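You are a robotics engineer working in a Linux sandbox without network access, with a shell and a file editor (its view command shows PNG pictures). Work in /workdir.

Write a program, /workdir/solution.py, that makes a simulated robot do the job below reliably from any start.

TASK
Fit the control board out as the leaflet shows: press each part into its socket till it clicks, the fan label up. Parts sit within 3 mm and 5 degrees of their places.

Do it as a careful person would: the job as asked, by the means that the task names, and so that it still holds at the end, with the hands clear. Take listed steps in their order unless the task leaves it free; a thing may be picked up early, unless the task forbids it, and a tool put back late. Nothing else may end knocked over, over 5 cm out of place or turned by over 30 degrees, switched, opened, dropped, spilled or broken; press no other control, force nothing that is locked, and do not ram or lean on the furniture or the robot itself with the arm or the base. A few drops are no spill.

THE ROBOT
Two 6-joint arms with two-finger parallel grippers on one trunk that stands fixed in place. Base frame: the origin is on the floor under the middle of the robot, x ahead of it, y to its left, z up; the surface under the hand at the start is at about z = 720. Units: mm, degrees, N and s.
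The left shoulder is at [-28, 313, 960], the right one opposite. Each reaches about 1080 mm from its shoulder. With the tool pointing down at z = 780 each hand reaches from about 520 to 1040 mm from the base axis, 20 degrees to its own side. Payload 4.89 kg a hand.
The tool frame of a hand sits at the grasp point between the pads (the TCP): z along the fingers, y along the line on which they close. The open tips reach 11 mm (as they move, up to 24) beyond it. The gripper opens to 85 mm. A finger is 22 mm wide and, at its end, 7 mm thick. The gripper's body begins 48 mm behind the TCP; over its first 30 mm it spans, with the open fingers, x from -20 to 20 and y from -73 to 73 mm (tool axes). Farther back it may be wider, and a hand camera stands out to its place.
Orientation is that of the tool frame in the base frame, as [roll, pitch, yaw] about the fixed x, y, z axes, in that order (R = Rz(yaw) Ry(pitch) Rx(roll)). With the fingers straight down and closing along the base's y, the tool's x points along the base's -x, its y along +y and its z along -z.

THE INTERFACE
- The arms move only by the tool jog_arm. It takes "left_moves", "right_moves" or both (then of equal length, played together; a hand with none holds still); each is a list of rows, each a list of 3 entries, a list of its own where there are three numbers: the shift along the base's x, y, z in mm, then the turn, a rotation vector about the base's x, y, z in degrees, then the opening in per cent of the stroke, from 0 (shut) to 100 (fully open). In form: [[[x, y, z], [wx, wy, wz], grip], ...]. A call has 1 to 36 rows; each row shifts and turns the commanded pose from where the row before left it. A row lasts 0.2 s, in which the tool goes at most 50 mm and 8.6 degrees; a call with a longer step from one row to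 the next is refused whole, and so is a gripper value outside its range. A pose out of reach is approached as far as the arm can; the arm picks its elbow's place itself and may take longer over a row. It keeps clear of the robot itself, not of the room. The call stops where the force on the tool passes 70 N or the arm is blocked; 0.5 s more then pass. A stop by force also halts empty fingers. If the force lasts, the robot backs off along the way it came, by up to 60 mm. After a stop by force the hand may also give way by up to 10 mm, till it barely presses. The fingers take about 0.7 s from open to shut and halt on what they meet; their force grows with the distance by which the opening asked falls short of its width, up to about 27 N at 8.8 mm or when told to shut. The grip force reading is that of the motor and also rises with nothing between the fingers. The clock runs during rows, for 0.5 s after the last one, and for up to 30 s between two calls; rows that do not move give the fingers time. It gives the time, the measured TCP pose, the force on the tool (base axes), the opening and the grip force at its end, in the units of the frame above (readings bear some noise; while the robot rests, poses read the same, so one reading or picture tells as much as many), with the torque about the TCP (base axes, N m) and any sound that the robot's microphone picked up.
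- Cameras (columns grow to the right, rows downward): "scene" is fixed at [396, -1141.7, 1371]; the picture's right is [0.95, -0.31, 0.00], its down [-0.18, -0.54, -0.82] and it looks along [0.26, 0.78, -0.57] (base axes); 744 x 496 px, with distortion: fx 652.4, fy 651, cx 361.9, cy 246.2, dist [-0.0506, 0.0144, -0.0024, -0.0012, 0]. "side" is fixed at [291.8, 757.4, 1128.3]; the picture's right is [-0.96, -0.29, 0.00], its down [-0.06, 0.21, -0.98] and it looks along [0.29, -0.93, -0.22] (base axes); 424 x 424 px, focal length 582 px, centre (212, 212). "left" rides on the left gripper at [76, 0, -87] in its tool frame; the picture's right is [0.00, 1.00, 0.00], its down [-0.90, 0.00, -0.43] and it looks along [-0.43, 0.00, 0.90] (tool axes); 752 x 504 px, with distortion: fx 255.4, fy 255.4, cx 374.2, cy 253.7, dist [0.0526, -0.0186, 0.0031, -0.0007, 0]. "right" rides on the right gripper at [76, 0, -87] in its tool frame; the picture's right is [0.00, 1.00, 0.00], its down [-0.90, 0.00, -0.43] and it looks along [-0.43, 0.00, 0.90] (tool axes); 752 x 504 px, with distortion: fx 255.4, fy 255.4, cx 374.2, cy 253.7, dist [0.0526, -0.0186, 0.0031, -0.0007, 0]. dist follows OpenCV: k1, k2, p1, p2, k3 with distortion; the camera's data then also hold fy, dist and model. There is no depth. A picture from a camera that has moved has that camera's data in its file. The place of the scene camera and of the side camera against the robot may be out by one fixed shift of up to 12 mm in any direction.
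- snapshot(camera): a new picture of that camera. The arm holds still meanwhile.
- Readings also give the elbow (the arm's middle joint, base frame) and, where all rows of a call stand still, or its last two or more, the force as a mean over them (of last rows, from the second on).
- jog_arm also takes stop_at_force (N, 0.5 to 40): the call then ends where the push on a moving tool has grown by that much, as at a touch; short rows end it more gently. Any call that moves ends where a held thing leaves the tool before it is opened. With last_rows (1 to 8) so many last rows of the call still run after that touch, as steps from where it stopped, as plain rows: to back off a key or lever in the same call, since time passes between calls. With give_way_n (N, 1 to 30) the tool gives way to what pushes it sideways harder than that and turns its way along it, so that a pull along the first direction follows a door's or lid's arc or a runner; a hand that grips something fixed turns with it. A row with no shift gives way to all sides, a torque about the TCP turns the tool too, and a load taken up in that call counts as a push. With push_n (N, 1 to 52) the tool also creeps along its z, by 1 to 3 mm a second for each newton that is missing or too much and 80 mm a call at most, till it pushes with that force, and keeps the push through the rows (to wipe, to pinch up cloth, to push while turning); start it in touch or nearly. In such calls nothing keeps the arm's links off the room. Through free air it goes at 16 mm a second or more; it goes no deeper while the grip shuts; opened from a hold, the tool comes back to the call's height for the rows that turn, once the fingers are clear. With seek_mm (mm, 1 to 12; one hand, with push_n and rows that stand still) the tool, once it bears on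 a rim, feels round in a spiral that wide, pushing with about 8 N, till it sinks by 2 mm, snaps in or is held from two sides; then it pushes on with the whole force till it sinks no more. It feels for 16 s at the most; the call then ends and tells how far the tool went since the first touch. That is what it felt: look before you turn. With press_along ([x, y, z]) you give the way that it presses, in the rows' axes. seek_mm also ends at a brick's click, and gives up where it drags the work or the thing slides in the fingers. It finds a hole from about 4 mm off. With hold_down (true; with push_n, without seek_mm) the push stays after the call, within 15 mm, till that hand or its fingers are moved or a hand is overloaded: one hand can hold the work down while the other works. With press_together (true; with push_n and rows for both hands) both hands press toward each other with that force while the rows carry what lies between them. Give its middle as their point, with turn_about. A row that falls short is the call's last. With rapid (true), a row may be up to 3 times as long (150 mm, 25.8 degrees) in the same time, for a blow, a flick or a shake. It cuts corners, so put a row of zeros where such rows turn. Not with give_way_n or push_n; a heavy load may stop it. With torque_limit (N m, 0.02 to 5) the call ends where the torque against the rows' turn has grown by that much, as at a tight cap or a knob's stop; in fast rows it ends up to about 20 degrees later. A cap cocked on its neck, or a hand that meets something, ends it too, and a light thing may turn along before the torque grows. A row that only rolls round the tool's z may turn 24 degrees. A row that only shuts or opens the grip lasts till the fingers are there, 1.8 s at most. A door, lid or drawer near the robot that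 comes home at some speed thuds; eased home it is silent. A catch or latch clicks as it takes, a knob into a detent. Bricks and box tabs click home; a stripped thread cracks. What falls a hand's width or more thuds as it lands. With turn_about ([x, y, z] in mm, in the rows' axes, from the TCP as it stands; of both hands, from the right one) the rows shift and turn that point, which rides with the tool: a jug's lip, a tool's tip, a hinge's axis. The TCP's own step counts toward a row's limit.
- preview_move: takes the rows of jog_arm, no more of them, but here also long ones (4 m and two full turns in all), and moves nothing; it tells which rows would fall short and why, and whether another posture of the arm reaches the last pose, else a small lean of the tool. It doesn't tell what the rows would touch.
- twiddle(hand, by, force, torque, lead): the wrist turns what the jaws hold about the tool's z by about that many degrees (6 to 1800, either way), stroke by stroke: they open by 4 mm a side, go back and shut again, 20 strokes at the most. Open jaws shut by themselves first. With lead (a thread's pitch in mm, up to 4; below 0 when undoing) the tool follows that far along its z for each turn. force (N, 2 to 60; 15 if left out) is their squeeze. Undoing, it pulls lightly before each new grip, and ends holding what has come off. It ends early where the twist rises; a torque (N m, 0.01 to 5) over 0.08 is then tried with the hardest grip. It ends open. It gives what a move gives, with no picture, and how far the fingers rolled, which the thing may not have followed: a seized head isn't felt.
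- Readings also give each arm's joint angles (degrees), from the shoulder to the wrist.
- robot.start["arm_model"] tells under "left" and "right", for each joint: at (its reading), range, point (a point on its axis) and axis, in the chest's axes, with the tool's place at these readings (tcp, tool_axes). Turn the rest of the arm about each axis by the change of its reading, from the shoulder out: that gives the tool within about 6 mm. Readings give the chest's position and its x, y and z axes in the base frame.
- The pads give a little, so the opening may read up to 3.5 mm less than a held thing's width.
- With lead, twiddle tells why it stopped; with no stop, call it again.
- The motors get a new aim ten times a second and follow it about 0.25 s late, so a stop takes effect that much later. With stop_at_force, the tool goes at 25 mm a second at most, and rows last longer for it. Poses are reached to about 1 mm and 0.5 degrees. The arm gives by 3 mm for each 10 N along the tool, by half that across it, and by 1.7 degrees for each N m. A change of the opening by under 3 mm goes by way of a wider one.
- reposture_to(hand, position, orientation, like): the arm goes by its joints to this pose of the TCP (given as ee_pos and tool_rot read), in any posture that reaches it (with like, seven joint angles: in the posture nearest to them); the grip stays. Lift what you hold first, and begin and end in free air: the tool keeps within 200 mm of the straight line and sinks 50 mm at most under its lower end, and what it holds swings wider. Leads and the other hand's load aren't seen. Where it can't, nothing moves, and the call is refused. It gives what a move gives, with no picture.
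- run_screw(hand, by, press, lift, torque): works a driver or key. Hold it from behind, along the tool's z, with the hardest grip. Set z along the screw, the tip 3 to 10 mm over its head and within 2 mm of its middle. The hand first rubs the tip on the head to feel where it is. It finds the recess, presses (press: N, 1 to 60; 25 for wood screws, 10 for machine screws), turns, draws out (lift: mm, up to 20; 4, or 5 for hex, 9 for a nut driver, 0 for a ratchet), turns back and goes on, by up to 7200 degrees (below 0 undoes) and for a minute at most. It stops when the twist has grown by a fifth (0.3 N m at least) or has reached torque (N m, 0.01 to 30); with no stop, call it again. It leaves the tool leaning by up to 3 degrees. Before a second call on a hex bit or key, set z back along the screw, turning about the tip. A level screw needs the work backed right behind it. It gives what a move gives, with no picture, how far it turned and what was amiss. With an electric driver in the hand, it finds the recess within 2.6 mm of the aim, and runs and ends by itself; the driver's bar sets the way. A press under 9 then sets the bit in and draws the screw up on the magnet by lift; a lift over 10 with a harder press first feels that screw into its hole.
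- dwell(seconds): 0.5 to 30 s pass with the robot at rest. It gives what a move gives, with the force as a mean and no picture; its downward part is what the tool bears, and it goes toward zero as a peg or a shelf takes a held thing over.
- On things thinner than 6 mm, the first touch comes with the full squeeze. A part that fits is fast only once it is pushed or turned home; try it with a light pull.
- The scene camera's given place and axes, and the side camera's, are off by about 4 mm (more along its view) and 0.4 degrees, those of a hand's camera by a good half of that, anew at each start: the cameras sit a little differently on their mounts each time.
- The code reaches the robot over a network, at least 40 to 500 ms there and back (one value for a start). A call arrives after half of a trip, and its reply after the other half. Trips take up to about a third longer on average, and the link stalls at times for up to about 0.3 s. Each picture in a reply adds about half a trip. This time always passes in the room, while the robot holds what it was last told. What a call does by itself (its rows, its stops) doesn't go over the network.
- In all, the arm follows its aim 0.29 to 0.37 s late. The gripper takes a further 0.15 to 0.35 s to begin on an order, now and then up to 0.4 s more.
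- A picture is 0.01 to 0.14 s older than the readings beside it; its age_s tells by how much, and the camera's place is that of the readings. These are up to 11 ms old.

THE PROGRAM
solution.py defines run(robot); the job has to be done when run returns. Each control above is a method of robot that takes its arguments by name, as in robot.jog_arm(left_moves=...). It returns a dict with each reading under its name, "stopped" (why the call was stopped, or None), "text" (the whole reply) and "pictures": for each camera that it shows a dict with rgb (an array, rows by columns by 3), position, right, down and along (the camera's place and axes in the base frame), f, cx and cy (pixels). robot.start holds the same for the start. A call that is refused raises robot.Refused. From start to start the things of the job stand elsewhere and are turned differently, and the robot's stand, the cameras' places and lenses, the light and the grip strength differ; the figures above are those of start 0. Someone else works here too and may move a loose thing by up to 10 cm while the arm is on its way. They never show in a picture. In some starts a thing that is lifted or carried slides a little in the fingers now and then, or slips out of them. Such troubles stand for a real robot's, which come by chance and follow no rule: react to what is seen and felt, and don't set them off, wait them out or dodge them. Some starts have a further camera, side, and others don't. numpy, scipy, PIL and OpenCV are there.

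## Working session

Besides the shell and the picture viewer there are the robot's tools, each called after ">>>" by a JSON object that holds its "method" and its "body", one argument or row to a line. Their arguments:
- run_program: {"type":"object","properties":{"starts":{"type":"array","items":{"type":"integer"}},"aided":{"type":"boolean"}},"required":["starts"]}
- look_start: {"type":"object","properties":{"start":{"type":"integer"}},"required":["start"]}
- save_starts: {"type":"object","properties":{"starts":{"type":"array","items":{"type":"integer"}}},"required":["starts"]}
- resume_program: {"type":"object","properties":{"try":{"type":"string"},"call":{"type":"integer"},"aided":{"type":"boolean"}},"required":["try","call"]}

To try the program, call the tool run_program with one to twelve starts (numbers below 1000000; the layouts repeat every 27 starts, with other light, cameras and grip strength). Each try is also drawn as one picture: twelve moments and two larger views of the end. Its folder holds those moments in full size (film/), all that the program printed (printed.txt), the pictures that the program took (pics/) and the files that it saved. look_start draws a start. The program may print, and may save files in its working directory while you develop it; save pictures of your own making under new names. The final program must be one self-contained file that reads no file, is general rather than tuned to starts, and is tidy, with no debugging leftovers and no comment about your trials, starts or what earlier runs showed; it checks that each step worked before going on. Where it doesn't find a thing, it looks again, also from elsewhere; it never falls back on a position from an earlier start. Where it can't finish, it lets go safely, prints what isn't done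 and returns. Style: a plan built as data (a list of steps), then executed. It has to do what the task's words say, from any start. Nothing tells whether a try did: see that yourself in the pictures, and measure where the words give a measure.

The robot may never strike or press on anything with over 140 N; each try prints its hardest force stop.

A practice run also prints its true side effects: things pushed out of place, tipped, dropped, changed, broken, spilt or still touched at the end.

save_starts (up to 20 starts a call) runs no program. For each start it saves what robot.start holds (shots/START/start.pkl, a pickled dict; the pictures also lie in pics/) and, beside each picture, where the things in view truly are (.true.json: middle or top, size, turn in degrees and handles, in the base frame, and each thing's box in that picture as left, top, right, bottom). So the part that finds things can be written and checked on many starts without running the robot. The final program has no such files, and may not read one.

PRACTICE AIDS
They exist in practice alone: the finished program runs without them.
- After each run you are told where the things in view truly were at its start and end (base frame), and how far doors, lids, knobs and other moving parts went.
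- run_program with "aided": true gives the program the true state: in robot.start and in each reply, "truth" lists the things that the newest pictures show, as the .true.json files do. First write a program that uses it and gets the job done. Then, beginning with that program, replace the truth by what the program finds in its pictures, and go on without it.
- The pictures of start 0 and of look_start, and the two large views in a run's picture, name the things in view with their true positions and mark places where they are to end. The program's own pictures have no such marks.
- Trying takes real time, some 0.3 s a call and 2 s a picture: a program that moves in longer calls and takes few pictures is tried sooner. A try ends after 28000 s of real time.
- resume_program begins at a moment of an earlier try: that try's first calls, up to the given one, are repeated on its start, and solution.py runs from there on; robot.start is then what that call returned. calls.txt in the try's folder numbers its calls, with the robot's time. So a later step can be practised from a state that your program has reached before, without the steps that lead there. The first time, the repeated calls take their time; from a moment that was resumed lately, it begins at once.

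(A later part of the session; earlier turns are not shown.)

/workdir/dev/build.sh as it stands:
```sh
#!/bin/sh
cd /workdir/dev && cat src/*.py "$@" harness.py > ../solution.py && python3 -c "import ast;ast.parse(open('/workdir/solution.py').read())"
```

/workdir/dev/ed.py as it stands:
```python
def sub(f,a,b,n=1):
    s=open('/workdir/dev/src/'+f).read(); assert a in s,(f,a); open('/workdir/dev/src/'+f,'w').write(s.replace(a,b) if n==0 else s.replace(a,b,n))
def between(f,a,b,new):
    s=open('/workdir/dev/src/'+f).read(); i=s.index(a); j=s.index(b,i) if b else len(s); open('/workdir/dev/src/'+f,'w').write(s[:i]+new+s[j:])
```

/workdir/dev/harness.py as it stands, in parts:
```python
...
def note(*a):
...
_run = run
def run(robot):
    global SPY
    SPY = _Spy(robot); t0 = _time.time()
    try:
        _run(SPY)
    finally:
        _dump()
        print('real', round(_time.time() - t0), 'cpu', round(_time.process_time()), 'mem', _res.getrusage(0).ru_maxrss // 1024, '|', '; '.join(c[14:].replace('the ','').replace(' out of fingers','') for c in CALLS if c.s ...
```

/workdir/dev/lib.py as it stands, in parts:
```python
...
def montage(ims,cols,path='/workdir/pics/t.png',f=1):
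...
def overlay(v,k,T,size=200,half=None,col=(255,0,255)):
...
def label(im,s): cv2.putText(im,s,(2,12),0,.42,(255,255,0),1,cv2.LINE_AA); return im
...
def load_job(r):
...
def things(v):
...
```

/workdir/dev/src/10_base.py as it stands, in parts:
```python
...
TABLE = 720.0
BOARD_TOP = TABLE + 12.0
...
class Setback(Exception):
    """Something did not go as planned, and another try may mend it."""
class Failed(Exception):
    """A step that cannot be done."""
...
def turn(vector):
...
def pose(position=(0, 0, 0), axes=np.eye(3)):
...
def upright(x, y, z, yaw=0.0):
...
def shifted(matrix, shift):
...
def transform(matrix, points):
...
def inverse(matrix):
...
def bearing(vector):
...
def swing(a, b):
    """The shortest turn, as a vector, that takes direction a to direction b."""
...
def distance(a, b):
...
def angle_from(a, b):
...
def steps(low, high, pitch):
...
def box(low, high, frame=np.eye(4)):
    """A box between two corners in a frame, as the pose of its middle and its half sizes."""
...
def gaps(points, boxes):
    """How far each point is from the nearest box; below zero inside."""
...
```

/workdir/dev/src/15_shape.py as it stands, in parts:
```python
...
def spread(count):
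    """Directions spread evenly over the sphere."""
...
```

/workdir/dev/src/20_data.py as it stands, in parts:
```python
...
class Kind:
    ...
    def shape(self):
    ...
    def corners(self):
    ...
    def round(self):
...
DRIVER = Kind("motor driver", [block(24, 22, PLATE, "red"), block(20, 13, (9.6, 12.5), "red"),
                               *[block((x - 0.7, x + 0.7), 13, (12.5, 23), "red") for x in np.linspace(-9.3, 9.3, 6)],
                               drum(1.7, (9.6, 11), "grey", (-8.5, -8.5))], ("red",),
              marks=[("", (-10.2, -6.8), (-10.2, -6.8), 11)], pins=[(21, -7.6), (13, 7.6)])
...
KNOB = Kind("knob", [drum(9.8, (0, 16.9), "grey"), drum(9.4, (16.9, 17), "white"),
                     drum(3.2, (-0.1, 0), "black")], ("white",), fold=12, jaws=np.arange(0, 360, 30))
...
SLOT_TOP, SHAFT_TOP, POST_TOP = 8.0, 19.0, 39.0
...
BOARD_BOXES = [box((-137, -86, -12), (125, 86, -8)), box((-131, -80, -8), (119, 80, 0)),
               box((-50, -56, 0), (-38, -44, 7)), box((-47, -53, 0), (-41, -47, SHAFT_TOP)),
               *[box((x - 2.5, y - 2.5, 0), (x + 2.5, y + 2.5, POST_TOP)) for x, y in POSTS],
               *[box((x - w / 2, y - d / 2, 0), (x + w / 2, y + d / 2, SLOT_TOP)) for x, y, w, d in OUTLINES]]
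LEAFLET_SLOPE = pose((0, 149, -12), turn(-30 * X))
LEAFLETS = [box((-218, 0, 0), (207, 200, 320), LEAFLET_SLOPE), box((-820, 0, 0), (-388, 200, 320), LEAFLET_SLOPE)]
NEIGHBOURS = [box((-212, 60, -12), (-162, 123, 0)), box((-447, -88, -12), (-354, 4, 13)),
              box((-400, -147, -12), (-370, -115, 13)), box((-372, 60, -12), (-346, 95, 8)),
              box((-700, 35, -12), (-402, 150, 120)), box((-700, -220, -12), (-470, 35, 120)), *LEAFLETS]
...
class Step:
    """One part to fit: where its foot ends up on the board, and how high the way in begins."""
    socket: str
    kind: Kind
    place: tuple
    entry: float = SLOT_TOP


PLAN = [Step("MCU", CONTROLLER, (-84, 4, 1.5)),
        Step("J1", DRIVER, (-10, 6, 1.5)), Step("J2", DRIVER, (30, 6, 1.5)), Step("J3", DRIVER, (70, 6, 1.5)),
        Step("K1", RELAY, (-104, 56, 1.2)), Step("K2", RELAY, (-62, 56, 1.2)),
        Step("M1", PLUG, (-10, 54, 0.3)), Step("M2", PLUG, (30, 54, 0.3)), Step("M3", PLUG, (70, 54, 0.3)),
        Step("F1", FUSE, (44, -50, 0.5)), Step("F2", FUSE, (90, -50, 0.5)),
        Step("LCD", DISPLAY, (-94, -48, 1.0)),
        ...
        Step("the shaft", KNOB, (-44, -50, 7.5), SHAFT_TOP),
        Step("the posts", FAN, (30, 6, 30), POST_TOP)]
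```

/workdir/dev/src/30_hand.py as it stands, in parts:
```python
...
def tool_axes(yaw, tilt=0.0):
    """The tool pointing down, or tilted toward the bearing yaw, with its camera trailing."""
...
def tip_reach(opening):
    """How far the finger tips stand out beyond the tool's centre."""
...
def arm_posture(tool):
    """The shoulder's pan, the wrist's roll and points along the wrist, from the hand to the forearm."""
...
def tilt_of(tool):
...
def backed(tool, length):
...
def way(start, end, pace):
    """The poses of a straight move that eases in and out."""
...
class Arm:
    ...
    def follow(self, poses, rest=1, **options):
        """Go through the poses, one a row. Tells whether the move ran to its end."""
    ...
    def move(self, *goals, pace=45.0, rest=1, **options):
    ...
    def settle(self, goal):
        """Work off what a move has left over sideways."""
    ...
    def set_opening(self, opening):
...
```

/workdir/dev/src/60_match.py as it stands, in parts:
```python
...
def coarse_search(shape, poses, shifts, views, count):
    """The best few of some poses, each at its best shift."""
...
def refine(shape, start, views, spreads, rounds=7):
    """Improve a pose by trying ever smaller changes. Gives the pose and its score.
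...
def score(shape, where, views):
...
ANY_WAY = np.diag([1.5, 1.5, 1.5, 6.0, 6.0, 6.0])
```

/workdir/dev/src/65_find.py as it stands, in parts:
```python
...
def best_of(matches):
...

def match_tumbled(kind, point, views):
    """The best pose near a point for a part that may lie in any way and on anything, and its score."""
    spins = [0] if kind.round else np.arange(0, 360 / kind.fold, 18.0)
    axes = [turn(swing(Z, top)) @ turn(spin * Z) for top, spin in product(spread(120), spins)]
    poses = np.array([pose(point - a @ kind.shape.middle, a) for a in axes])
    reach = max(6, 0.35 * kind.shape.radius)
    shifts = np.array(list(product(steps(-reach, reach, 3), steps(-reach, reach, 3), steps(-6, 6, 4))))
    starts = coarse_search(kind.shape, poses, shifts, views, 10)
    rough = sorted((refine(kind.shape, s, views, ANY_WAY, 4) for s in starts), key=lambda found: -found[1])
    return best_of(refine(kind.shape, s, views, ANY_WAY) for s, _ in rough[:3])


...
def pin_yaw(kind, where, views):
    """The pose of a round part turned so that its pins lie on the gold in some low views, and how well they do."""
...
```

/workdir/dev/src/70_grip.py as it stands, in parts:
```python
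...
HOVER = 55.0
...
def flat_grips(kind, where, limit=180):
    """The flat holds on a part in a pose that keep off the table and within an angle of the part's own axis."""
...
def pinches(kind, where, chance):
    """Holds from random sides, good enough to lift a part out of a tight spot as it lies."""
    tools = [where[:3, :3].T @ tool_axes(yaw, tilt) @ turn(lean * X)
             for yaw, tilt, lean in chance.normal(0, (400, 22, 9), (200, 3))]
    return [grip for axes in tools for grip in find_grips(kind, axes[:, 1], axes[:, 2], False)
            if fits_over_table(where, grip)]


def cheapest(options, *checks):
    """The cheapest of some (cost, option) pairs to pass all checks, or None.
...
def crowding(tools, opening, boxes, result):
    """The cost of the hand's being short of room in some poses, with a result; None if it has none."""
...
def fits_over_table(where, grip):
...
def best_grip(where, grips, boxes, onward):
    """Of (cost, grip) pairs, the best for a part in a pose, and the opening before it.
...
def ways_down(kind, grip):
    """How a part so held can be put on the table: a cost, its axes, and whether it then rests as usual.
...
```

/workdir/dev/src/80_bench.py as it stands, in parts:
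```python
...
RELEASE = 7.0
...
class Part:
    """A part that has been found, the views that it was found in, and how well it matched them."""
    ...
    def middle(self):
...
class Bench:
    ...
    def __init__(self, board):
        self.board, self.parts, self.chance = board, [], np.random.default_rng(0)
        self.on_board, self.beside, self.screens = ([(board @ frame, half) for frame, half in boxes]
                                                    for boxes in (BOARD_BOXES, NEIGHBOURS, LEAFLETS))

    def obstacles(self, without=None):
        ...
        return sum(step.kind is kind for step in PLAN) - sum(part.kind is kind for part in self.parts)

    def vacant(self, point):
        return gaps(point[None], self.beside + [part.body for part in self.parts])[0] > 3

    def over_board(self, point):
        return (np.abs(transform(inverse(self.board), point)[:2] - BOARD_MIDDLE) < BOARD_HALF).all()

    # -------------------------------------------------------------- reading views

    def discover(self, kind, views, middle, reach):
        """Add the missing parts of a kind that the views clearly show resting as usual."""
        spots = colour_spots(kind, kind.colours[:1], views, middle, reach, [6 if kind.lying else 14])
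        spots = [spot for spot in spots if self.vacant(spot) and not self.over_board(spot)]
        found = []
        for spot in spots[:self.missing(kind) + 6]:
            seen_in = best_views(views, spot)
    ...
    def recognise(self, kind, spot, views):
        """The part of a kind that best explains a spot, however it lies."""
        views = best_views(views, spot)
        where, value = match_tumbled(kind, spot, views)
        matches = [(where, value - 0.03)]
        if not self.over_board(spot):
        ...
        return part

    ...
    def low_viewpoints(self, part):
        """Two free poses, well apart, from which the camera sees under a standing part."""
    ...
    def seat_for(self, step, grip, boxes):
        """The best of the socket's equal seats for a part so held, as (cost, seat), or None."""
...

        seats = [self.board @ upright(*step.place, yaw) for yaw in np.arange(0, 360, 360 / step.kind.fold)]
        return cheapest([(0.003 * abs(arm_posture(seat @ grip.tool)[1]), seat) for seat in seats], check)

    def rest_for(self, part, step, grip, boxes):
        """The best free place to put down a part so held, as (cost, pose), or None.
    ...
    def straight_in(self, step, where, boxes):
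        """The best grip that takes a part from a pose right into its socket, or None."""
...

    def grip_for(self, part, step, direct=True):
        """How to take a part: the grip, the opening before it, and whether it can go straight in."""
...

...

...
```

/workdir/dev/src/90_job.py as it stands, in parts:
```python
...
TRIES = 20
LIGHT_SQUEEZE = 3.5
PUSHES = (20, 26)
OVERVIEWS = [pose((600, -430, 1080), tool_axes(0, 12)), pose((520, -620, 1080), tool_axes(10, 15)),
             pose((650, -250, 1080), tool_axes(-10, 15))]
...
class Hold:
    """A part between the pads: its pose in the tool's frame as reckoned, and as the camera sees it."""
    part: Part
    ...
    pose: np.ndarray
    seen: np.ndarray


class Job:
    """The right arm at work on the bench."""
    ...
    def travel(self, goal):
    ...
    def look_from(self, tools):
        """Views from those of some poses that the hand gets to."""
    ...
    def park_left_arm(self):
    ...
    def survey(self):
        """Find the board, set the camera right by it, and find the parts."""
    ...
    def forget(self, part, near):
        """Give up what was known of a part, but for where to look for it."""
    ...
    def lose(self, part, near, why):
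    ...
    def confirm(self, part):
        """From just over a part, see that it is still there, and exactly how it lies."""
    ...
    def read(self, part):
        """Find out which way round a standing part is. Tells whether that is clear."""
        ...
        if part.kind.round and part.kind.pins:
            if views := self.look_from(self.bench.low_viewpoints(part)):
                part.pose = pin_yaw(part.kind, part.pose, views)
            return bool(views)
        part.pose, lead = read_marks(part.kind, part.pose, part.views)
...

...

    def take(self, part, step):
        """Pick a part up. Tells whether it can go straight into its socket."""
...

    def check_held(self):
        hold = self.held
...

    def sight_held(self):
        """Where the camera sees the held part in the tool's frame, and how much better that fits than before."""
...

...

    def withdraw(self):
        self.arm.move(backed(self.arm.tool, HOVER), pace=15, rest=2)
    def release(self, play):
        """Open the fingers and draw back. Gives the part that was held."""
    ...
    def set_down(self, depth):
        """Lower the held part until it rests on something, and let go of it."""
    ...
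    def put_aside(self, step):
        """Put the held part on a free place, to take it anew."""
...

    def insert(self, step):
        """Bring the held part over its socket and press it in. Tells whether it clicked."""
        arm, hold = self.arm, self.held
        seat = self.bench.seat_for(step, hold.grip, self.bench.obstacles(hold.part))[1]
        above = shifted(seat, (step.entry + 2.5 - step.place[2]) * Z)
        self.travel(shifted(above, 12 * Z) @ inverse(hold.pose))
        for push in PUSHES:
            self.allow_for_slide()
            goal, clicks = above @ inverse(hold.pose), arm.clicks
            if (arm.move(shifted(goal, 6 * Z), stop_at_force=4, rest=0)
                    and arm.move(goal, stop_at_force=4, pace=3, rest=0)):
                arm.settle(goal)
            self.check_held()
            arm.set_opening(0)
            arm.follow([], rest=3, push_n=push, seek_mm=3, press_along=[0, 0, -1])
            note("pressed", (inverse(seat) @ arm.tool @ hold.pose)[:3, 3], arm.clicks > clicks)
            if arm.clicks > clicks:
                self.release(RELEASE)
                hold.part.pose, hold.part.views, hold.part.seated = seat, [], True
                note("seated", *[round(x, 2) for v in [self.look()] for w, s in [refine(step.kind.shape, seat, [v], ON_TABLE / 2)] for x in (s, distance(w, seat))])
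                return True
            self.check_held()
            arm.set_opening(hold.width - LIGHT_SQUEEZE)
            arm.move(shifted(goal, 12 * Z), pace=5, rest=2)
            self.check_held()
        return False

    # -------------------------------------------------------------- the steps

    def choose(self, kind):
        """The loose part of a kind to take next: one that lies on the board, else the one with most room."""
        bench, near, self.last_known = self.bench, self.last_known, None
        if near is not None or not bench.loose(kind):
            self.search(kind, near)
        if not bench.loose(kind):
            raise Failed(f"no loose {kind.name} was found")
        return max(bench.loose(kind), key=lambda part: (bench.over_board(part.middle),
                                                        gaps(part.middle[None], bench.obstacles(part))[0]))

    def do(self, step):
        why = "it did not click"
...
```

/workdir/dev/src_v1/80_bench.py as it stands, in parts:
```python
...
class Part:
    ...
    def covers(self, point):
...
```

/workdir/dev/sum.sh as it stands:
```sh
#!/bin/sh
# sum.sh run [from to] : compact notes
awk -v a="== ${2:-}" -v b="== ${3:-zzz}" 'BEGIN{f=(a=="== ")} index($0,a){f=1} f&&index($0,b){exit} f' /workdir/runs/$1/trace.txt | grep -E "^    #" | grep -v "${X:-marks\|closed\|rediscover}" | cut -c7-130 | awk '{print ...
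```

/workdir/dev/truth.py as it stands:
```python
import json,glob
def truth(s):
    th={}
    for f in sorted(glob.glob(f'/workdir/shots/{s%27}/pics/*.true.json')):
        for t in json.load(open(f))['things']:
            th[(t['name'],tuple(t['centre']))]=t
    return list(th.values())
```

```bash
cd /workdir/dev; cp -r src src_v2; python3 - <<'EOF'
from ed import *
# --- data
sub('20_data.py','''    """One part to fit: where its foot ends up on the board, and how high the way in begins."""''',
 '''    """One part to fit: where its foot ends up on the board, how high the way in begins, and what it covers."""''')
sub('20_data.py','''    entry: float = SLOT_TOP
''','''    entry: float = SLOT_TOP
    covers: str = ""
''')
sub('20_data.py','(30, 6, 30), POST_TOP)]','(30, 6, 30), POST_TOP, covers="J2")]')
sub('20_data.py','''LEAFLET_SLOPE =''','''FLOOR = [box((-131, -80, -99), (119, 80, 0)), box((-999, -999, -99), (999, 999, TABLE - BOARD_TOP))]
LEAFLET_SLOPE =''')
# --- find
between('65_find.py','def match_tumbled','def ink','''def match_tumbled(kind, point, views, floor):
    """The best pose near a point for a part that may lie in any way over a floor of boxes, and its score."""
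    def improved(start, rounds):
        where, value = refine(kind.shape, start, views, ANY_WAY, rounds)
        sunk = -gaps(transform(where, kind.corners), floor).min()
        return where, value - 0.02 * max(0, sunk - 2)

    spins = [0] if kind.round else np.arange(0, 360 / kind.fold, 18.0)
    axes = [turn(swing(Z, top)) @ turn(spin * Z) for top, spin in product(spread(120), spins)]
    poses = np.array([pose(point - a @ kind.shape.middle, a) for a in axes])
    reach = max(6, 0.35 * kind.shape.radius)
    shifts = np.array(list(product(steps(-reach, reach, 3), steps(-reach, reach, 3), steps(-6, 6, 4))))
    starts = coarse_search(kind.shape, poses, shifts, views, 10)
    rough = sorted((improved(start, 4) for start in starts), key=lambda found: -found[1])
    return best_of(improved(start, 7) for start, _ in rough[:3])


''')
sub('70_grip.py','''            if fits_over_table(where, grip)]


def cheapest''','''            if grip.width > 7 and fits_over_table(where, grip)]


def cheapest''')
# --- bench
sub('80_bench.py','''        self.on_board, self.beside, self.screens = ([(board @ frame, half) for frame, half in boxes]
                                                    for boxes in (BOARD_BOXES, NEIGHBOURS, LEAFLETS))''',
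'''        self.on_board, self.beside, self.screens, self.floor = (
            [(board @ frame, half) for frame, half in boxes] for boxes in (BOARD_BOXES, NEIGHBOURS, LEAFLETS, FLOOR))''')
sub('80_bench.py','match_tumbled(kind, spot, views)','match_tumbled(kind, spot, views, self.floor)')
sub('80_bench.py','''    # -------------------------------------------------------------- reading views''','''    def seats(self, step):
        return [self.board @ upright(*step.place, yaw) for yaw in np.arange(0, 360, 360 / step.kind.fold)]

    def in_socket(self, part, step):
        return part.standing and distance(part.pose, self.seats(step)[0]) < 4

    # -------------------------------------------------------------- reading views''')
sub('80_bench.py','''        seats = [self.board @ upright(*step.place, yaw) for yaw in np.arange(0, 360, 360 / step.kind.fold)]
        return cheapest([(0.003 * abs(arm_posture(seat @ grip.tool)[1]), seat) for seat in seats], check)''',
'''        return cheapest([(0.003 * abs(arm_posture(seat @ grip.tool)[1]), seat) for seat in self.seats(step)], check)''')
between('80_bench.py','    def grip_for',None,'''    def grip_for(self, part, step, direct, pinch):
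        """How to take a part: the grip, the opening before it, and whether it can go straight in."""
        def onward(grip):
            return self.rest_for(part, step, grip, boxes) and (0,)

        boxes, kind = self.obstacles(part), part.kind
        if best := direct and not pinch and self.straight_in(step, part.pose, boxes):
            return *best[1], True
        flat = [(way[0], grip) for grip in flat_grips(kind, part.pose) for way in ways_down(kind, grip) if not pinch]
        best = (best_grip(part.pose, flat, boxes, onward)
                or best_grip(part.pose, [(0, grip) for grip in pinches(kind, part.pose, self.chance)], boxes, onward))
        if not best:
            raise Setback(f"there is no way to take the {kind.name} where it lies")
        return *best[1], False

    def fingertips_on(self, part, draws, near):
        """The pose near another in which the shut fingers bear on top of a part, and the best of some draws from there.

        Each draw is a cost and a level shift.
        """
        def check(option):
            tool, draw = option
            return crowding([shifted(tool, share * draw) for share in (0, 0.3, 0.6, 1)], 0, boxes, option)

        boxes, top = self.obstacles(part), transform(part.pose, part.kind.corners)[:, 2].max()
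        tools = [pose((*part.middle[:2], top + tip_reach(0)), tool_axes(bearing(self.board[:, 0]) + yaw))
                 for yaw in range(0, 360, 45)]
        found = cheapest([(cost + 0.003 * angle_from(tool, near), (shifted(tool, 0.25 * draw), draw))
                          for tool, (cost, draw) in product(tools, draws)], check)
        if not found:
            raise Setback(f"the fingers cannot get at the {part.kind.name}")
        return found[1]

    def ways_out(self, part):
        """Level shifts that may get a part out of a tight spot, each with a cost for what is in its way."""
        boxes, points = self.obstacles(part), transform(part.pose, part.kind.shape.points) + 2 * Z
        for heading in range(0, 360, 30):
            draw = 22 * turn(heading * Z) @ X
            jam = sum(np.maximum(-gaps(points + share * draw, boxes), 0).max() for share in (0.25, 0.5, 1))
            yield jam + self.chance.exponential(2), draw


''')
# --- job
sub('90_job.py','PUSHES = (20, 26)\n','PUSHES, LAST_PUSH = (20, 26), 16\n')
sub('90_job.py','''    """A part between the pads: its pose in the tool's frame as reckoned, and as the camera sees it."""''','''    """A part between the pads, with its pose in the tool's frame."""''')
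sub('90_job.py','''    seen: np.ndarray
''','')
sub('90_job.py','''            if views := self.look_from(self.bench.low_viewpoints(part)):
                part.pose = pin_yaw(part.kind, part.pose, views)
            return bool(views)''','''            if not (views := self.look_from(self.bench.low_viewpoints(part))):
                return False
            part.pose, fit = pin_yaw(part.kind, part.pose, views)
            note("pins", fit, bearing(part.pose[:, 0]))
            return fit > 0.6''')
between('90_job.py','    def take(','    def check_held','''    def take(self, part, step, pinch):
        """Pick a part up. Tells whether it can go straight into its socket."""
        arm, name = self.arm, part.kind.name
        grip, arm.opening, _ = self.bench.grip_for(part, step, True, pinch)
        self.travel(backed(part.pose @ grip.tool, HOVER))
        self.confirm(part)
        grip, opening, direct = self.bench.grip_for(part, step, self.read(part), pinch)
        goal, arm.opening = part.pose @ grip.tool, opening
        note("take", part.kind.name, part.middle, "w", grip.width, opening, "tilt", tilt_of(goal), direct, grip.flat)
        self.travel(backed(goal, HOVER))
        if not (arm.move(backed(goal, 4), stop_at_force=6) and arm.move(goal, stop_at_force=6)):
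            if distance(arm.tool, goal) > 3:
                self.withdraw()
                self.lose(part, part.middle, f"something is in the way at the {name}")
        arm.set_opening(0)
        note("closed", arm.width)
        if not (-4.5 < arm.width - grip.width < 2 if grip.flat else arm.width > 5):
            arm.set_opening(opening)
            self.withdraw()
            self.lose(part, part.middle, f"the fingers did not close well on the {name}")
        in_hand = pose((inverse(arm.tool) @ goal)[:3, 3] * (1, 0, 1)) @ inverse(grip.tool)
        self.held = Hold(part, grip, arm.width, in_hand)
        arm.set_opening(arm.width - LIGHT_SQUEEZE)
        arm.move(shifted(arm.tool, 12 * Z), pace=6, rest=0)
        self.check_held()
        return direct

''')
between('90_job.py','    def sight_held','    def withdraw','')
between('90_job.py','    def insert(','    # -------------------------------------------------------------- the steps','''    def insert(self, step):
        """Bring the held part over its socket and press it in. Tells whether it clicked."""
        arm, hold = self.arm, self.held
        seat = self.bench.seat_for(step, hold.grip, self.bench.obstacles(hold.part))[1]
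        goal = shifted(seat, (step.entry + 2.5 - step.place[2]) * Z) @ inverse(hold.pose)
        self.travel(shifted(goal, 12 * Z))
        for push in PUSHES:
            clicks = arm.clicks
            if (arm.move(shifted(goal, 6 * Z), stop_at_force=4, rest=0)
                    and arm.move(goal, stop_at_force=4, pace=3, rest=0)):
                arm.settle(goal)
            self.check_held()
            arm.set_opening(0)
            arm.follow([], rest=3, push_n=push, seek_mm=3, press_along=[0, 0, -1])
            note("pressed", (inverse(seat) @ arm.tool @ hold.pose)[:3, 3], round(angle_from(seat, arm.tool @ hold.pose), 1), arm.clicks > clicks)
            if arm.clicks > clicks:
                self.release(RELEASE).pose = seat
                return True
            self.check_held()
            arm.set_opening(hold.width - LIGHT_SQUEEZE)
            arm.move(shifted(goal, 12 * Z), pace=5, rest=2)
            self.check_held()
        return False

    def touch(self, tool):
        """Bring the shut fingers down to a pose or a little beyond. Tells whether they met something."""
        self.arm.set_opening(0)
        self.travel(backed(tool, 15))
        return not self.arm.move(backed(tool, -6), stop_at_force=3, rest=0)

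    def press_home(self, part, step):
        """Press a part flat in its socket with the shut fingers. Tells whether it sits at the right height."""
        seated = Part(part.kind, self.bench.seats(step)[0], part.score, [], True)
        self.bench.parts.remove(part)
        self.bench.parts.append(seated)
        tool, _ = self.bench.fingertips_on(seated, [(0, np.zeros(3))], self.arm.tool)
        if self.touch(tool):
            self.arm.follow([], rest=5, push_n=LAST_PUSH)
        proud = (self.arm.tool - tool)[2, 3]
        self.withdraw()
        note("seated", proud)
        if abs(proud + 1) > 3.5:
            self.bench.parts[-1] = part
        return abs(proud + 1) <= 3.5

    def shove(self, part):
        """Draw a part that cannot be taken a little way along with the shut fingers."""
        arm = self.arm
        tool, draw = self.bench.fingertips_on(part, list(self.bench.ways_out(part)), arm.tool)
        note("shove", part.middle, draw)
        if self.touch(tool):
            arm.move(shifted(arm.tool, -1.5 * Z), rest=0)
            arm.move(shifted(arm.tool, draw), stop_at_force=10)
        self.withdraw()
        self.forget(part, part.middle)

''')
between('90_job.py','    def do(self',None,'''    def attempt(self, step, misses):
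        """One try at a step, in another way after several misses in a row. Tells whether the step is done."""
        part = self.choose(step.kind)
        if self.bench.in_socket(part, step) and self.press_home(part, step):
            return True
        if misses >= 3:
            self.shove(part)
        elif not (self.take(part, step, pinch=misses == 2) and self.insert(step)):
            self.put_aside(step)
        elif self.press_home(part, step):
            return True
        else:
            self.lose(part, part.middle, f"the {part.kind.name} does not sit right")
        return False

    def do(self, step):
        misses, why = 0, "it did not click"
        for _ in range(TRIES):
            try:
                if self.attempt(step, misses):
                    return
                misses = 0
            except Setback as setback:
                misses, why = (misses + 1) % 4, str(setback)
                note("setback", why)
                with suppress(Setback):
                    if self.held:
                        self.set_down(self.arm.tool[2, 3] - TABLE)
        raise Failed(why)


def run(robot):
    job, undone = Job(robot), {}
    try:
        job.park_left_arm()
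        job.survey()
    except (Setback, Failed) as failure:
        print(f"Not done: no part is fitted: {failure}.")
        return
    for step in PLAN:
        note("==", step.socket)
        try:
            if step.covers in undone:
                raise Failed(f"it would cover the empty {step.covers}")
            job.do(step)
        except Failed as failure:
            undone[step.socket] = f"the {step.kind.name} is not on {step.socket}: {failure}"
    with suppress(Setback):
        job.travel(OVERVIEWS[0])
    print("\\n".join(f"Not done: {what}." for what in undone.values()) or "All parts are fitted.")
''')
EOF
grep -n "held and" harness.py; cat src/*.py | python3 -c "import ast,sys;ast.parse(sys.stdin.read())"
```

```text
24:                                held=held and (held.part.kind.name, held.pose.copy()),
```

```bash
cd /workdir/dev; python3 - <<'EOF'
from ed import *
between('90_job.py','    def press_home','    def shove','''    def press_home(self, part, step):
        """Press a part flat in its socket with the shut fingers. Tells whether it sits at the right height."""
        arm = self.arm
        if self.touch(self.bench.fingertips_on(part, [(0, np.zeros(3))], arm.tool)[0]):
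            arm.follow([], rest=5, push_n=LAST_PUSH)
        proud = arm.tool[2, 3] - tip_reach(0) - BOARD_TOP - step.place[2] - step.kind.corners[:, 2].max()
        self.withdraw()
        note("seated", proud)
        part.seated, part.views = -4.5 < proud < 2.5, []
        return part.seated

''')
s=open('harness.py').read()
s=s.replace("        _run(SPY)\n","""        _run(SPY)
        t = SPY.snapshot(camera='right').get('truth')
        if t:
            t = t['things'] if isinstance(t, dict) else t
            print('tilts', [(x['name'][:6], x['tilt']) for x in t if x.get('tilt')], 'of', len(t))
""")
open('harness.py','w').write(s)
EOF
cat > t_drop.py <<'EOF'


# ---- practice only: let parts fall in the crowded places of the board
TRIES = 12
_spots = {'J3': (32, 33), 'M1': (28, 36), 'M2': (31, 36), 'F1': (66, -24), 'F2': (30, -28), 'RF': (-40, 30), 'BZ': (10, -28), 'the shaft': (52, 36)}
_insert = Job.insert; _force = []
def _drop_insert(self, step):
    if (xy := _spots.pop(step.socket, None)):
        hold = self.held
        seat = self.bench.board @ upright(*xy, 44, 20)
        self.travel(seat @ inverse(hold.pose)); keep = self.arm.opening
        self.arm.set_opening(keep + 14); self.arm.set_opening(keep); note('chaos drop'); _force.append(1)
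        self.check_held()
    return _insert(self, step)
Job.insert = _drop_insert
_attempt = Job.attempt
def _drop_attempt(self, step, misses):
    return _attempt(self, step, 3 if _force and _force.pop() else misses)
Job.attempt = _drop_attempt
EOF
./build.sh t_drop.py
```

```text
(no output)
```

>>> {"method": "run_program", "body": {
  "starts": [7],
  "aided": true
}}

```text
start 7: the program ran to its end; ended at 3000 s after 952 calls; force stops 0; side effects: none; picture: runs/022_start7/film.png
truly, at the start (base frame, mm): controller module middle [644.0, -241.0, 729.0], turned -24.0 degrees; motor driver middle [753.0, -257.0, 731.0], turned 67.0 degrees; motor driver middle [690.0, -128.0, 731.0], turned -19.0 degrees; motor driver middle [708.0, -279.0, 731.0], turned 111.0 degrees; relay middle [498.0, -298.0, 732.0], turned 22.0 degrees; relay middle [741.0, -137.0, 732.0], turned -69.0 degrees; terminal plug middle [793.0, -599.0, 731.0], turned -177.0 degrees; terminal plug middle [608.0, -499.0, 731.0], turned 75.0 degrees; terminal plug middle [613.0, -623.0, 731.0], turned -96.0 degrees; fuse middle [598.0, -371.0, 724.0], turned 141.0 degrees; fuse middle [843.0, -403.0, 724.0], turned -36.0 degrees; display module middle [514.0, -382.0, 729.0], turned 61.0 degrees; radio module middle [568.0, -245.0, 729.0], turned 37.0 degrees; buzzer middle [514.0, -560.0, 730.0], turned -4.0 degrees; push-on knob middle [573.0, -620.0, 728.0], turned 43.0 degrees; cooling fan middle [457.0, -511.0, 727.0], turned -173.0 degrees
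truly, at the end (base frame, mm): controller module middle [737.0, -361.0, 743.0], turned -90.0 degrees; motor driver middle [739.0, -436.0, 745.0], turned -90.0 degrees; motor driver middle [739.0, -476.0, 745.0], turned -90.0 degrees; motor driver middle [739.0, -516.0, 745.0], turned -90.0 degrees; relay middle [789.0, -342.0, 746.0], turned -90.0 degrees; relay middle [789.0, -383.0, 746.0], turned -90.0 degrees; terminal plug middle [787.0, -516.0, 744.0], turned 90.0 degrees; terminal plug middle [787.0, -436.0, 744.0], turned -90.0 degrees; terminal plug middle [787.0, -475.0, 744.0], turned 90.0 degrees; fuse middle [683.0, -490.0, 747.0], turned -90.0 degrees; fuse middle [683.0, -536.0, 747.0], turned -90.0 degrees; display module middle [685.0, -352.0, 743.0], turned -90.0 degrees; radio module middle [683.0, -444.0, 741.0], turned -90.0 degrees; buzzer middle [741.0, -550.0, 744.0], turned 91.0 degrees; push-on knob middle [595.0, -685.0, 730.0], turned -31.0 degrees; cooling fan middle [739.0, -476.0, 769.0], turned 179.0 degrees
Not done: the knob is not on the shaft: the knob is not where it was.
tilts [('push-o', 90)] of 16
real 2249 cpu 383 mem 552 | motor driver slipped; something is in way at motor driver; terminal plug slipped; terminal plug slipped; fuse slipped; fuse slipped; fuse slipped; fingers cannot get at fuse; fuse slipped; radio slipped; buzzer slipped; knob slipped; knob is not where it was; knob is not where it was; knob is not where it was; knob is not where it was; knob is not where it was; knob is not where it was
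```

```bash
cd /workdir/dev; W=330 ./sum.sh 022_start7 | cut -c1-330
```

```text
board [732.4 -445.3] -89.9 [0.4 -2.7 -0.3 0.1 0.0 -0.0] [0.5 0.5 0.5 0.1 0.3 0.1 0.6 0.1 0.5 0.3] | survey [] 0.62
== MCU | confirm 0.7 0.7 0.2 | matches 0.706/0 0.706/0 | take controller [643.3 -240.2 729.5] w 20.0 33.0 tilt 0.0 True True | pressed [-0.7 0.7 -0.5] 0.5 True | seated -0.40
== J1 | confirm 0.5 0.7 0.7 | matches 0.665/0 0.673/179 | take motor driver [750.9 -255.9 731.5] w 20.0 33.0 tilt 0.0 True True | pressed [0.8 -1.6 1.5] 0.2 False | pressed [0.5 2.8 3.4] 0.6 True | seated 0.40
== J2 | confirm 0.6 0.6 1.1 | matches 0.624/1 0.655/179 | take motor driver [689.6 -127.1 731.5] w 20.0 33.0 tilt 0.0 True True | pressed [0.4 1.7 0.6] 0.1 True | seated 0.20
== J3 | confirm 0.5 0.7 0.6 | matches 0.680/0 0.682/0 | take motor driver [706.9 -278.8 731.5] w 20.0 33.0 tilt 0.0 True True | chaos drop
setback the motor driver slipped out of the fingers
guess [764.7 -476.9 742.7] 0.6 | found motor driver [764.7 -476.9 742.7] tilt 5.5 0.6 | shove [764.7 -476.9 742.7] [11. 19.0 0.] | guess [768.4 -474.5 743.0] 0.6 | found motor driver [768.4 -474.5 743.0] tilt 0.8 0.6 | confirm 0.6 0.6 0.5 | matches 0.653/0 | take motor driver [768.4 -475.0 743.0] w 13.0 20.0 tilt 0.8 True True |
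guess [768.3 -474.2 742.1] 0.6 | found motor driver [768.3 -474.2 742.1] tilt 1.7 0.6 | confirm 0.6 0.6 1.3 | matches 0.651/1 | take motor driver [768.2 -475.4 742.1] w 13.0 20.0 tilt 1.7 True True | pressed [0.6 0.7 -1.2] 0.6 True | seated 0.20
== K1 | confirm 0.7 0.7 0.3 | matches 0.728/1 0.728/1 | take relay [497.0 -298.0 732.5] w 19.0 32.0 tilt 0.0 True True | pressed [-0.1 0.4 1.5] 1.0 True | seated -0.50
== K2 | confirm 0.7 0.6 0.4 | matches 0.682/0 0.682/0 | take relay [740.5 -136.0 732.5] w 19.0 32.0 tilt 0.0 True True | pressed [-0.1 0.6 -0.5] 0.4 True | seated -0.40
== M1 | confirm 0.7 0.7 0.6 | matches 0.719/0 0.719/0 | take terminal plug [607.8 -497.8 731.] w 22.0 35.0 tilt 0.0 True True | setback the terminal plug slipped out of the fingers
guess [683.8 -487.9 750.8] 0.7 | found terminal plug [683.9 -487.9 750.9] tilt 2.3 0.7 | confirm 0.7 0.7 0.3 | matches 0.756/0 | take terminal plug [684.0 -488.2 750.9] w 16.0 29.0 tilt 2.3 True True | pressed [0.1 0.5 -0.0] 1.1 True | seated 0.30
== M2 | confirm 0.6 0.6 0.3 | matches 0.697/0 0.697/0 | take terminal plug [612.1 -622.7 731.] w 16.0 29.0 tilt 0.0 True True | chaos drop
setback the terminal plug slipped out of the fingers
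guess [771.0 -495.4 742.8] 0.6 | found terminal plug [771.0 -495.4 742.8] tilt 3.0 0.6 | shove [771.0 -495.4 742.8] [19.0 11. 0.] | guess [771.6 -494.5 743.0] 0.6 | found terminal plug [771.6 -494.5 743.0] tilt 2.2 0.6 | confirm 0.5 0.6 0.1 | matches 0.684/0 | take terminal plug [771.7 -494.4 743.0] w 22.0 35.0 tilt 2.2 True Tru
== M3 | confirm 0.6 0.6 0.1 | matches 0.698/1 0.698/1 | take terminal plug [792.7 -598.9 731.] w 16.0 29.0 tilt 0.0 True True | pressed [-0.8 0.6 0.1] 0.1 True | seated 0.30
== F1 | confirm 0.7 0.6 0.6 | matches 0.716/0 0.715/0 0.687/2 | take fuse [596.9 -369.9 724.5] w 28.5 41.5 tilt 45.0 True True | chaos drop
setback the fuse slipped out of the fingers
guess [707.9 -524.9 736.0] 0.7 | found fuse [707.9 -524.9 736.0] tilt 88.6 0.7 | shove [707.9 -524.9 736.0] [-0. -22. 0.] | guess [708.6 -546.8 735.4] 0.7 | found fuse [708.6 -546.8 735.4] tilt 92.3 0.7 | confirm 0.7 0.7 0.6 | matches 0.787/0 0.757/1 | take fuse [708.2 -547.3 735.4] w 28.8 41.8 tilt 4.5 False False | put down [5
guess [596.7 -700.2 724.5] 0.6 | found fuse [596.7 -700.2 724.5] tilt 90.0 0.6 | confirm 0.6 0.6 0.9 | matches 0.679/1 0.679/1 0.658/2 | take fuse [596.2 -700.9 724.5] w 28.5 41.5 tilt 52.5 True True | setback the fuse slipped out of the fingers
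guess [608.9 -565.2 724.5] 0.7 | found fuse [608.9 -565.4 724.5] tilt 90.0 0.6 | confirm 0.7 0.6 0.5 | matches 0.701/0 0.713/180 0.675/1 | take fuse [609.2 -565.1 724.5] w 28.5 41.5 tilt 45.0 True True | pressed [-0.6 -0.8 0.2] 4.2 True | seated 0.20
== F2 | confirm 0.7 0.7 0.2 | matches 0.719/0 0.719/0 0.693/1 | take fuse [842.4 -402.6 724.5] w 28.5 41.5 tilt 7.5 False True | put down [598.7 -708.9 748.2] 7.5 part tilt 90.00
guess [590.8 -704.9 724.5] 0.6 | found fuse [590.8 -704.9 724.5] tilt 90.0 0.6 | confirm 0.7 0.6 1.8 | matches 0.703/0 0.692/180 0.689/1 | take fuse [589.5 -703.8 724.5] w 28.5 41.5 tilt 45.0 True True | chaos drop
setback the fuse slipped out of the fingers
guess [708.0 -477.1 735.9] 0.7 | found fuse [708.0 -477.1 735.9] tilt 92.1 0.7 | setback the fingers cannot get at the fuse
confirm 0.7 0.7 0.3 | matches 0.745/0 0.716/0 | take fuse [707.8 -477.4 735.9] w 20.5 25.0 tilt 10.0 False False | put down [595.3 -715.6 751.6] 10.0 part tilt 92.10
guess [591.5 -706.8 724.5] 0.6 | found fuse [591.5 -706.8 724.5] tilt 90.0 0.6 | confirm 0.6 0.6 0.5 | matches 0.674/0 0.668/180 0.651/2 | take fuse [591.3 -707.2 724.5] w 28.5 41.5 tilt 52.5 True True | setback the fuse slipped out of the fingers
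guess [645.1 -680.1 724.5] 0.7 | found fuse [645.1 -680.4 724.5] tilt 90.0 0.7 | confirm 0.7 0.7 0.5 | matches 0.733/1 0.725/180 0.703/2 | take fuse [645.1 -679.8 724.5] w 28.5 41.5 tilt 52.5 True True | pressed [0.5 1.3 0.9] 4.5 True | seated 0.10
== LCD | confirm 0.7 0.7 0.2 | matches 0.749/0 0.749/0 | take display [513.4 -382.1 729.5] w 24.0 37.0 tilt 0.0 True True | pressed [-0.5 0.7 -0.2] 0.8 True | seated -0.10
== RF | confirm 0.7 0.7 0.5 | matches 0.705/0 0.722/180 | take radio [567.2 -244.6 729.5] w 16.0 29.0 tilt 0.0 True True | chaos drop
setback the radio slipped out of the fingers
guess [761.0 -406.0 741.0] 0.6 | found radio [761.0 -406.0 741.0] tilt 2.0 0.6 | shove [761.0 -406.0 741.0] [-0. -22. 0.] | guess [761.7 -427.9 741.4] 0.6 | found radio [761.7 -427.9 741.4] tilt 0.6 0.6 | confirm 0.6 0.6 1.1 | matches 0.704/3 | take radio [760.6 -427.8 741.4] w 18.0 22.5 tilt 8.1 False True | put down [589.1 -70
guess [589.8 -704.4 729.5] 0.7 | found radio [589.8 -704.4 729.5] tilt 0.0 0.7 | confirm 0.7 0.7 0.6 | matches 0.734/0 0.735/0 | take radio [589.4 -704.0 729.5] w 16.0 29.0 tilt 0.0 True True | pressed [0.3 0.5 -0.7] 0.3 True | seated -1.30
== BZ | confirm 0.8 0.7 0.7 | matches 0.782/2 0.782/2 | pins 0.9 176.9 | take buzzer [512.6 -558.5 730.5] w 21.8 34.8 tilt 0.0 True True | chaos drop
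setback the buzzer slipped out of the fingers
guess [709.5 -419.3 742.9] 0.5 | found buzzer [709.7 -419.6 742.4] tilt 92.8 0.5 | shove [709.7 -419.6 742.4] [11. 19.0 0.] | guess [710.9 -421.0 742.8] 0.5 | found buzzer [710.9 -421.0 742.8] tilt 92.4 0.5 | confirm 0.6 0.5 1.3 | matches 0.577/2 0.567/4 | take buzzer [711.7 -421.0 742.8] w 14.1 27.1 tilt 12.7 False False | put 
guess [587.4 -706.7 730.9] 0.7 | found buzzer [587.4 -706.7 730.9] tilt 90.0 0.7 | confirm 0.8 0.7 1.3 | matches 0.718/1 0.417/137 0.699/4 | take buzzer [586.5 -707.6 730.9] w 21.8 34.8 tilt 37.5 False True | put down [604.8 -719.3 744.8] 52.5 part tilt 0.01
guess [592.1 -705.3 730.5] 0.7 | found buzzer [592.1 -705.3 730.5] tilt 0.0 0.7 | confirm 0.8 0.7 0.2 | matches 0.801/0 0.801/0 | pins 0.8 119.8 | take buzzer [591.9 -705.2 730.5] w 21.8 34.8 tilt 0.0 True True | pressed [0.4 -0.8 0.4] 0.6 True | seated 0.20
== the shaft | confirm 0.7 0.7 0.4 | matches 0.773/0 0.771/3 | take knob [571.7 -618.9 728.5] w 19.4 32.4 tilt 0.0 True True | chaos drop
setback the knob slipped out of the fingers
guess [770.7 -494.8 745.9] 0.7 | found knob [770.7 -494.8 745.9] tilt 98.2 0.7 | shove [770.7 -494.8 745.9] [22. 0. 0.] | guess [770.4 -494.8 744.4] 0.7 | found knob [770.4 -494.8 744.4] tilt 88.1 0.7 | confirm 0.7 0.7 0.1 | matches 0.794/0 0.771/3 | take knob [770.3 -494.7 744.4] w 20.0 33.0 tilt 10.1 False False | put down [59
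guess [591.1 -679.9 729.7] 0.7 | found knob [591.1 -679.9 729.7] tilt 90.0 0.7 | confirm 0.4 0.7 1.9 | setback the knob is not where it was
guess [591.1 -680.0 729.7] 0.7 | found knob [591.1 -680.0 729.7] tilt 90.0 0.7 | confirm 0.4 0.7 2.3 | setback the knob is not where it was
guess [591.1 -680.0 729.7] 0.7 | found knob [591.1 -680.0 729.7] tilt 90.0 0.7 | confirm 0.7 0.7 0.3 | matches 0.739/1 0.602/104 0.713/5 | take knob [591. -680.1 729.7] w 19.6 32.6 tilt 4.9 False False | put down [593.3 -683.8 749.1] 4.9 part tilt 90.00
guess [593.9 -681.2 729.7] 0.7 | found knob [593.9 -681.2 729.7] tilt 90.0 0.7 | confirm 0.4 0.7 2.9 | setback the knob is not where it was
guess [593.9 -681.4 729.7] 0.7 | found knob [593.9 -681.4 729.7] tilt 90.0 0.7 | confirm 0.4 0.7 1.4 | setback the knob is not where it was
guess [593.9 -681.5 729.7] 0.7 | found knob [593.9 -681.5 729.7] tilt 90.0 0.7 | confirm 0.8 0.7 0.7 | matches 0.752/1 0.579/103 0.730/5 | take knob [593.8 -680.9 729.7] w 19.9 32.9 tilt 7.2 False False | put down [590.8 -680.3 750.5] 7.2 part tilt 90.00
guess [595.1 -683.4 729.7] 0.7 | found knob [595.1 -683.4 729.7] tilt 90.0 0.7 | confirm 0.4 0.7 2.4 | setback the knob is not where it was
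guess [595.4 -683.5 729.7] 0.7 | found knob [595.4 -683.5 729.7] tilt 90.0 0.7 | confirm 0.4 0.7 2.8 | setback the knob is not where it was
guess [595.3 -683.4 729.7] 0.7 | found knob [595.3 -683.4 729.7] tilt 90.0 0.7 | confirm 0.7 0.7 0.3 | matches 0.741/1 0.567/105 0.719/5 | take knob [595.0 -683.3 729.7] w 18.0 31.0 tilt 9.5 False False | put down [588.9 -681.4 752.3] 9.5 part tilt 90.00
== the posts | guess [990.4 -668.7 745.] 0.4 | found fan [986.8 -668.1 745.] tilt 90.0 0.4 | guess [1043.4 -673.8 751.3] 0.3 | found fan [1024.3 -668.1 745.] tilt 90.0 0.3 | guess [279. -85.9 745.] 0.7 | found fan [279.0 -107.4 745.] tilt 90.0 0.2 | guess [650.5 -62.8 775.6] 0.3 | found fan [675.5 -62.3 727.0] tilt 179.8 0.3 | g
```

```bash
cd /workdir/dev; W=2000 ./sum.sh 022_start7 "the posts" | tr '|' '\n' | tail -22; grep -n "rediscover" ../runs/022_start7/trace.txt | awk '{print $1,$4}' | tr '\n' ' '; cat > g8.py <<'EOF'
from lib import *
b,V=load_job('022_start7')
tr=open('/workdir/runs/022_start7/trace.txt').read().split('\n')
ims=[]
for i,l in enumerate(tr):
    if l.startswith('    # confirm 0.4') :
        k=int(tr[i-1].split()[-1]); v=V[k]; T=[p[1] for p in v.parts if p[0]=='knob'][0]
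        ims.append(label(overlay(v,KNOB,T,300,half=30),l[6:]+' tilt %d'%tilt_of(v.tool)))
        if len(ims)==3: break
# driver J1 confirm
for i,l in enumerate(tr):
    if l.startswith('    # confirm 0.5') and len(ims)<6 and any('driver' in x for x in tr[i:i+5]):
        k=int(tr[i-1].split()[-1]); v=V[k]; T=min([p[1] for p in V[k+1].parts if p[0]=='motor driver']+[p[1] for p in v.parts if p[0]=='motor driver'],key=lambda T:np.linalg.norm(T[:2,3]-v.tool[:2,3]))
        t=min([t for t in things(v) if t['name']=='motor driver'],key=lambda t:np.linalg.norm(t['centre'][:2]-v.tool[:2,3])); print(t, T[:3,3])
        ims.append(label(overlay(v,DRIVER,T,300,half=30),l[6:]))
montage(ims,3)
EOF
python3 g8.py
```

```text
== the posts 
 guess [990.4 -668.7 745.] 0.4 
 found fan [986.8 -668.1 745.] tilt 90.0 0.4 
 guess [1043.4 -673.8 751.3] 0.3 
 found fan [1024.3 -668.1 745.] tilt 90.0 0.3 
 guess [279. -85.9 745.] 0.7 
 found fan [279.0 -107.4 745.] tilt 90.0 0.2 
 guess [650.5 -62.8 775.6] 0.3 
 found fan [675.5 -62.3 727.0] tilt 179.8 0.3 
 guess [320.0 -170.4 766.1] 0.6 
 found fan [290.4 -196.5 745.] tilt 90.0 0.2 
 confirm 0.7 0.7 0.8 
 matches 0.759/1 0.759/179 
 take fan [455.9 -510.7 727.0] w 50.0 63.0 tilt 0.0 True True 
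 pressed [0.0 0.5 -0.2] 0.3 True 
 seated -1.40
150: motor 167: motor 186: motor 297: terminal 362: terminal 378: terminal 466: fuse 482: fuse 509: fuse 534: fuse 596: fuse 623: fuse 651: fuse 676: fuse 765: radio 781: radio 809: radio 870: buzzer 892: buzzer 918: buzzer 944: buzzer 1005: knob 1021: knob 1048: knob 1061: knob 1074: knob 1101: knob 1114: knob 1127: knob 1153: knob 1166: knob 1179: knob 1206: knob {'name': 'motor driver', 'centre': [753.0, -257.0, 731.0], 'size': [24.0, 22.0, 23.0], 'yaw': 67.0, 'tilt': 0, 'foot_top_z': [720.0, 743.0]} [ 751.72 -256.65  720.  ]
{'name': 'motor driver', 'centre': [708.0, -279.0, 731.0], 'size': [24.0, 22.0, 23.0], 'yaw': 111.0, 'tilt': 0, 'foot_top_z': [720.0, 743.0]} [ 706.47 -279.02  720.  ]
```

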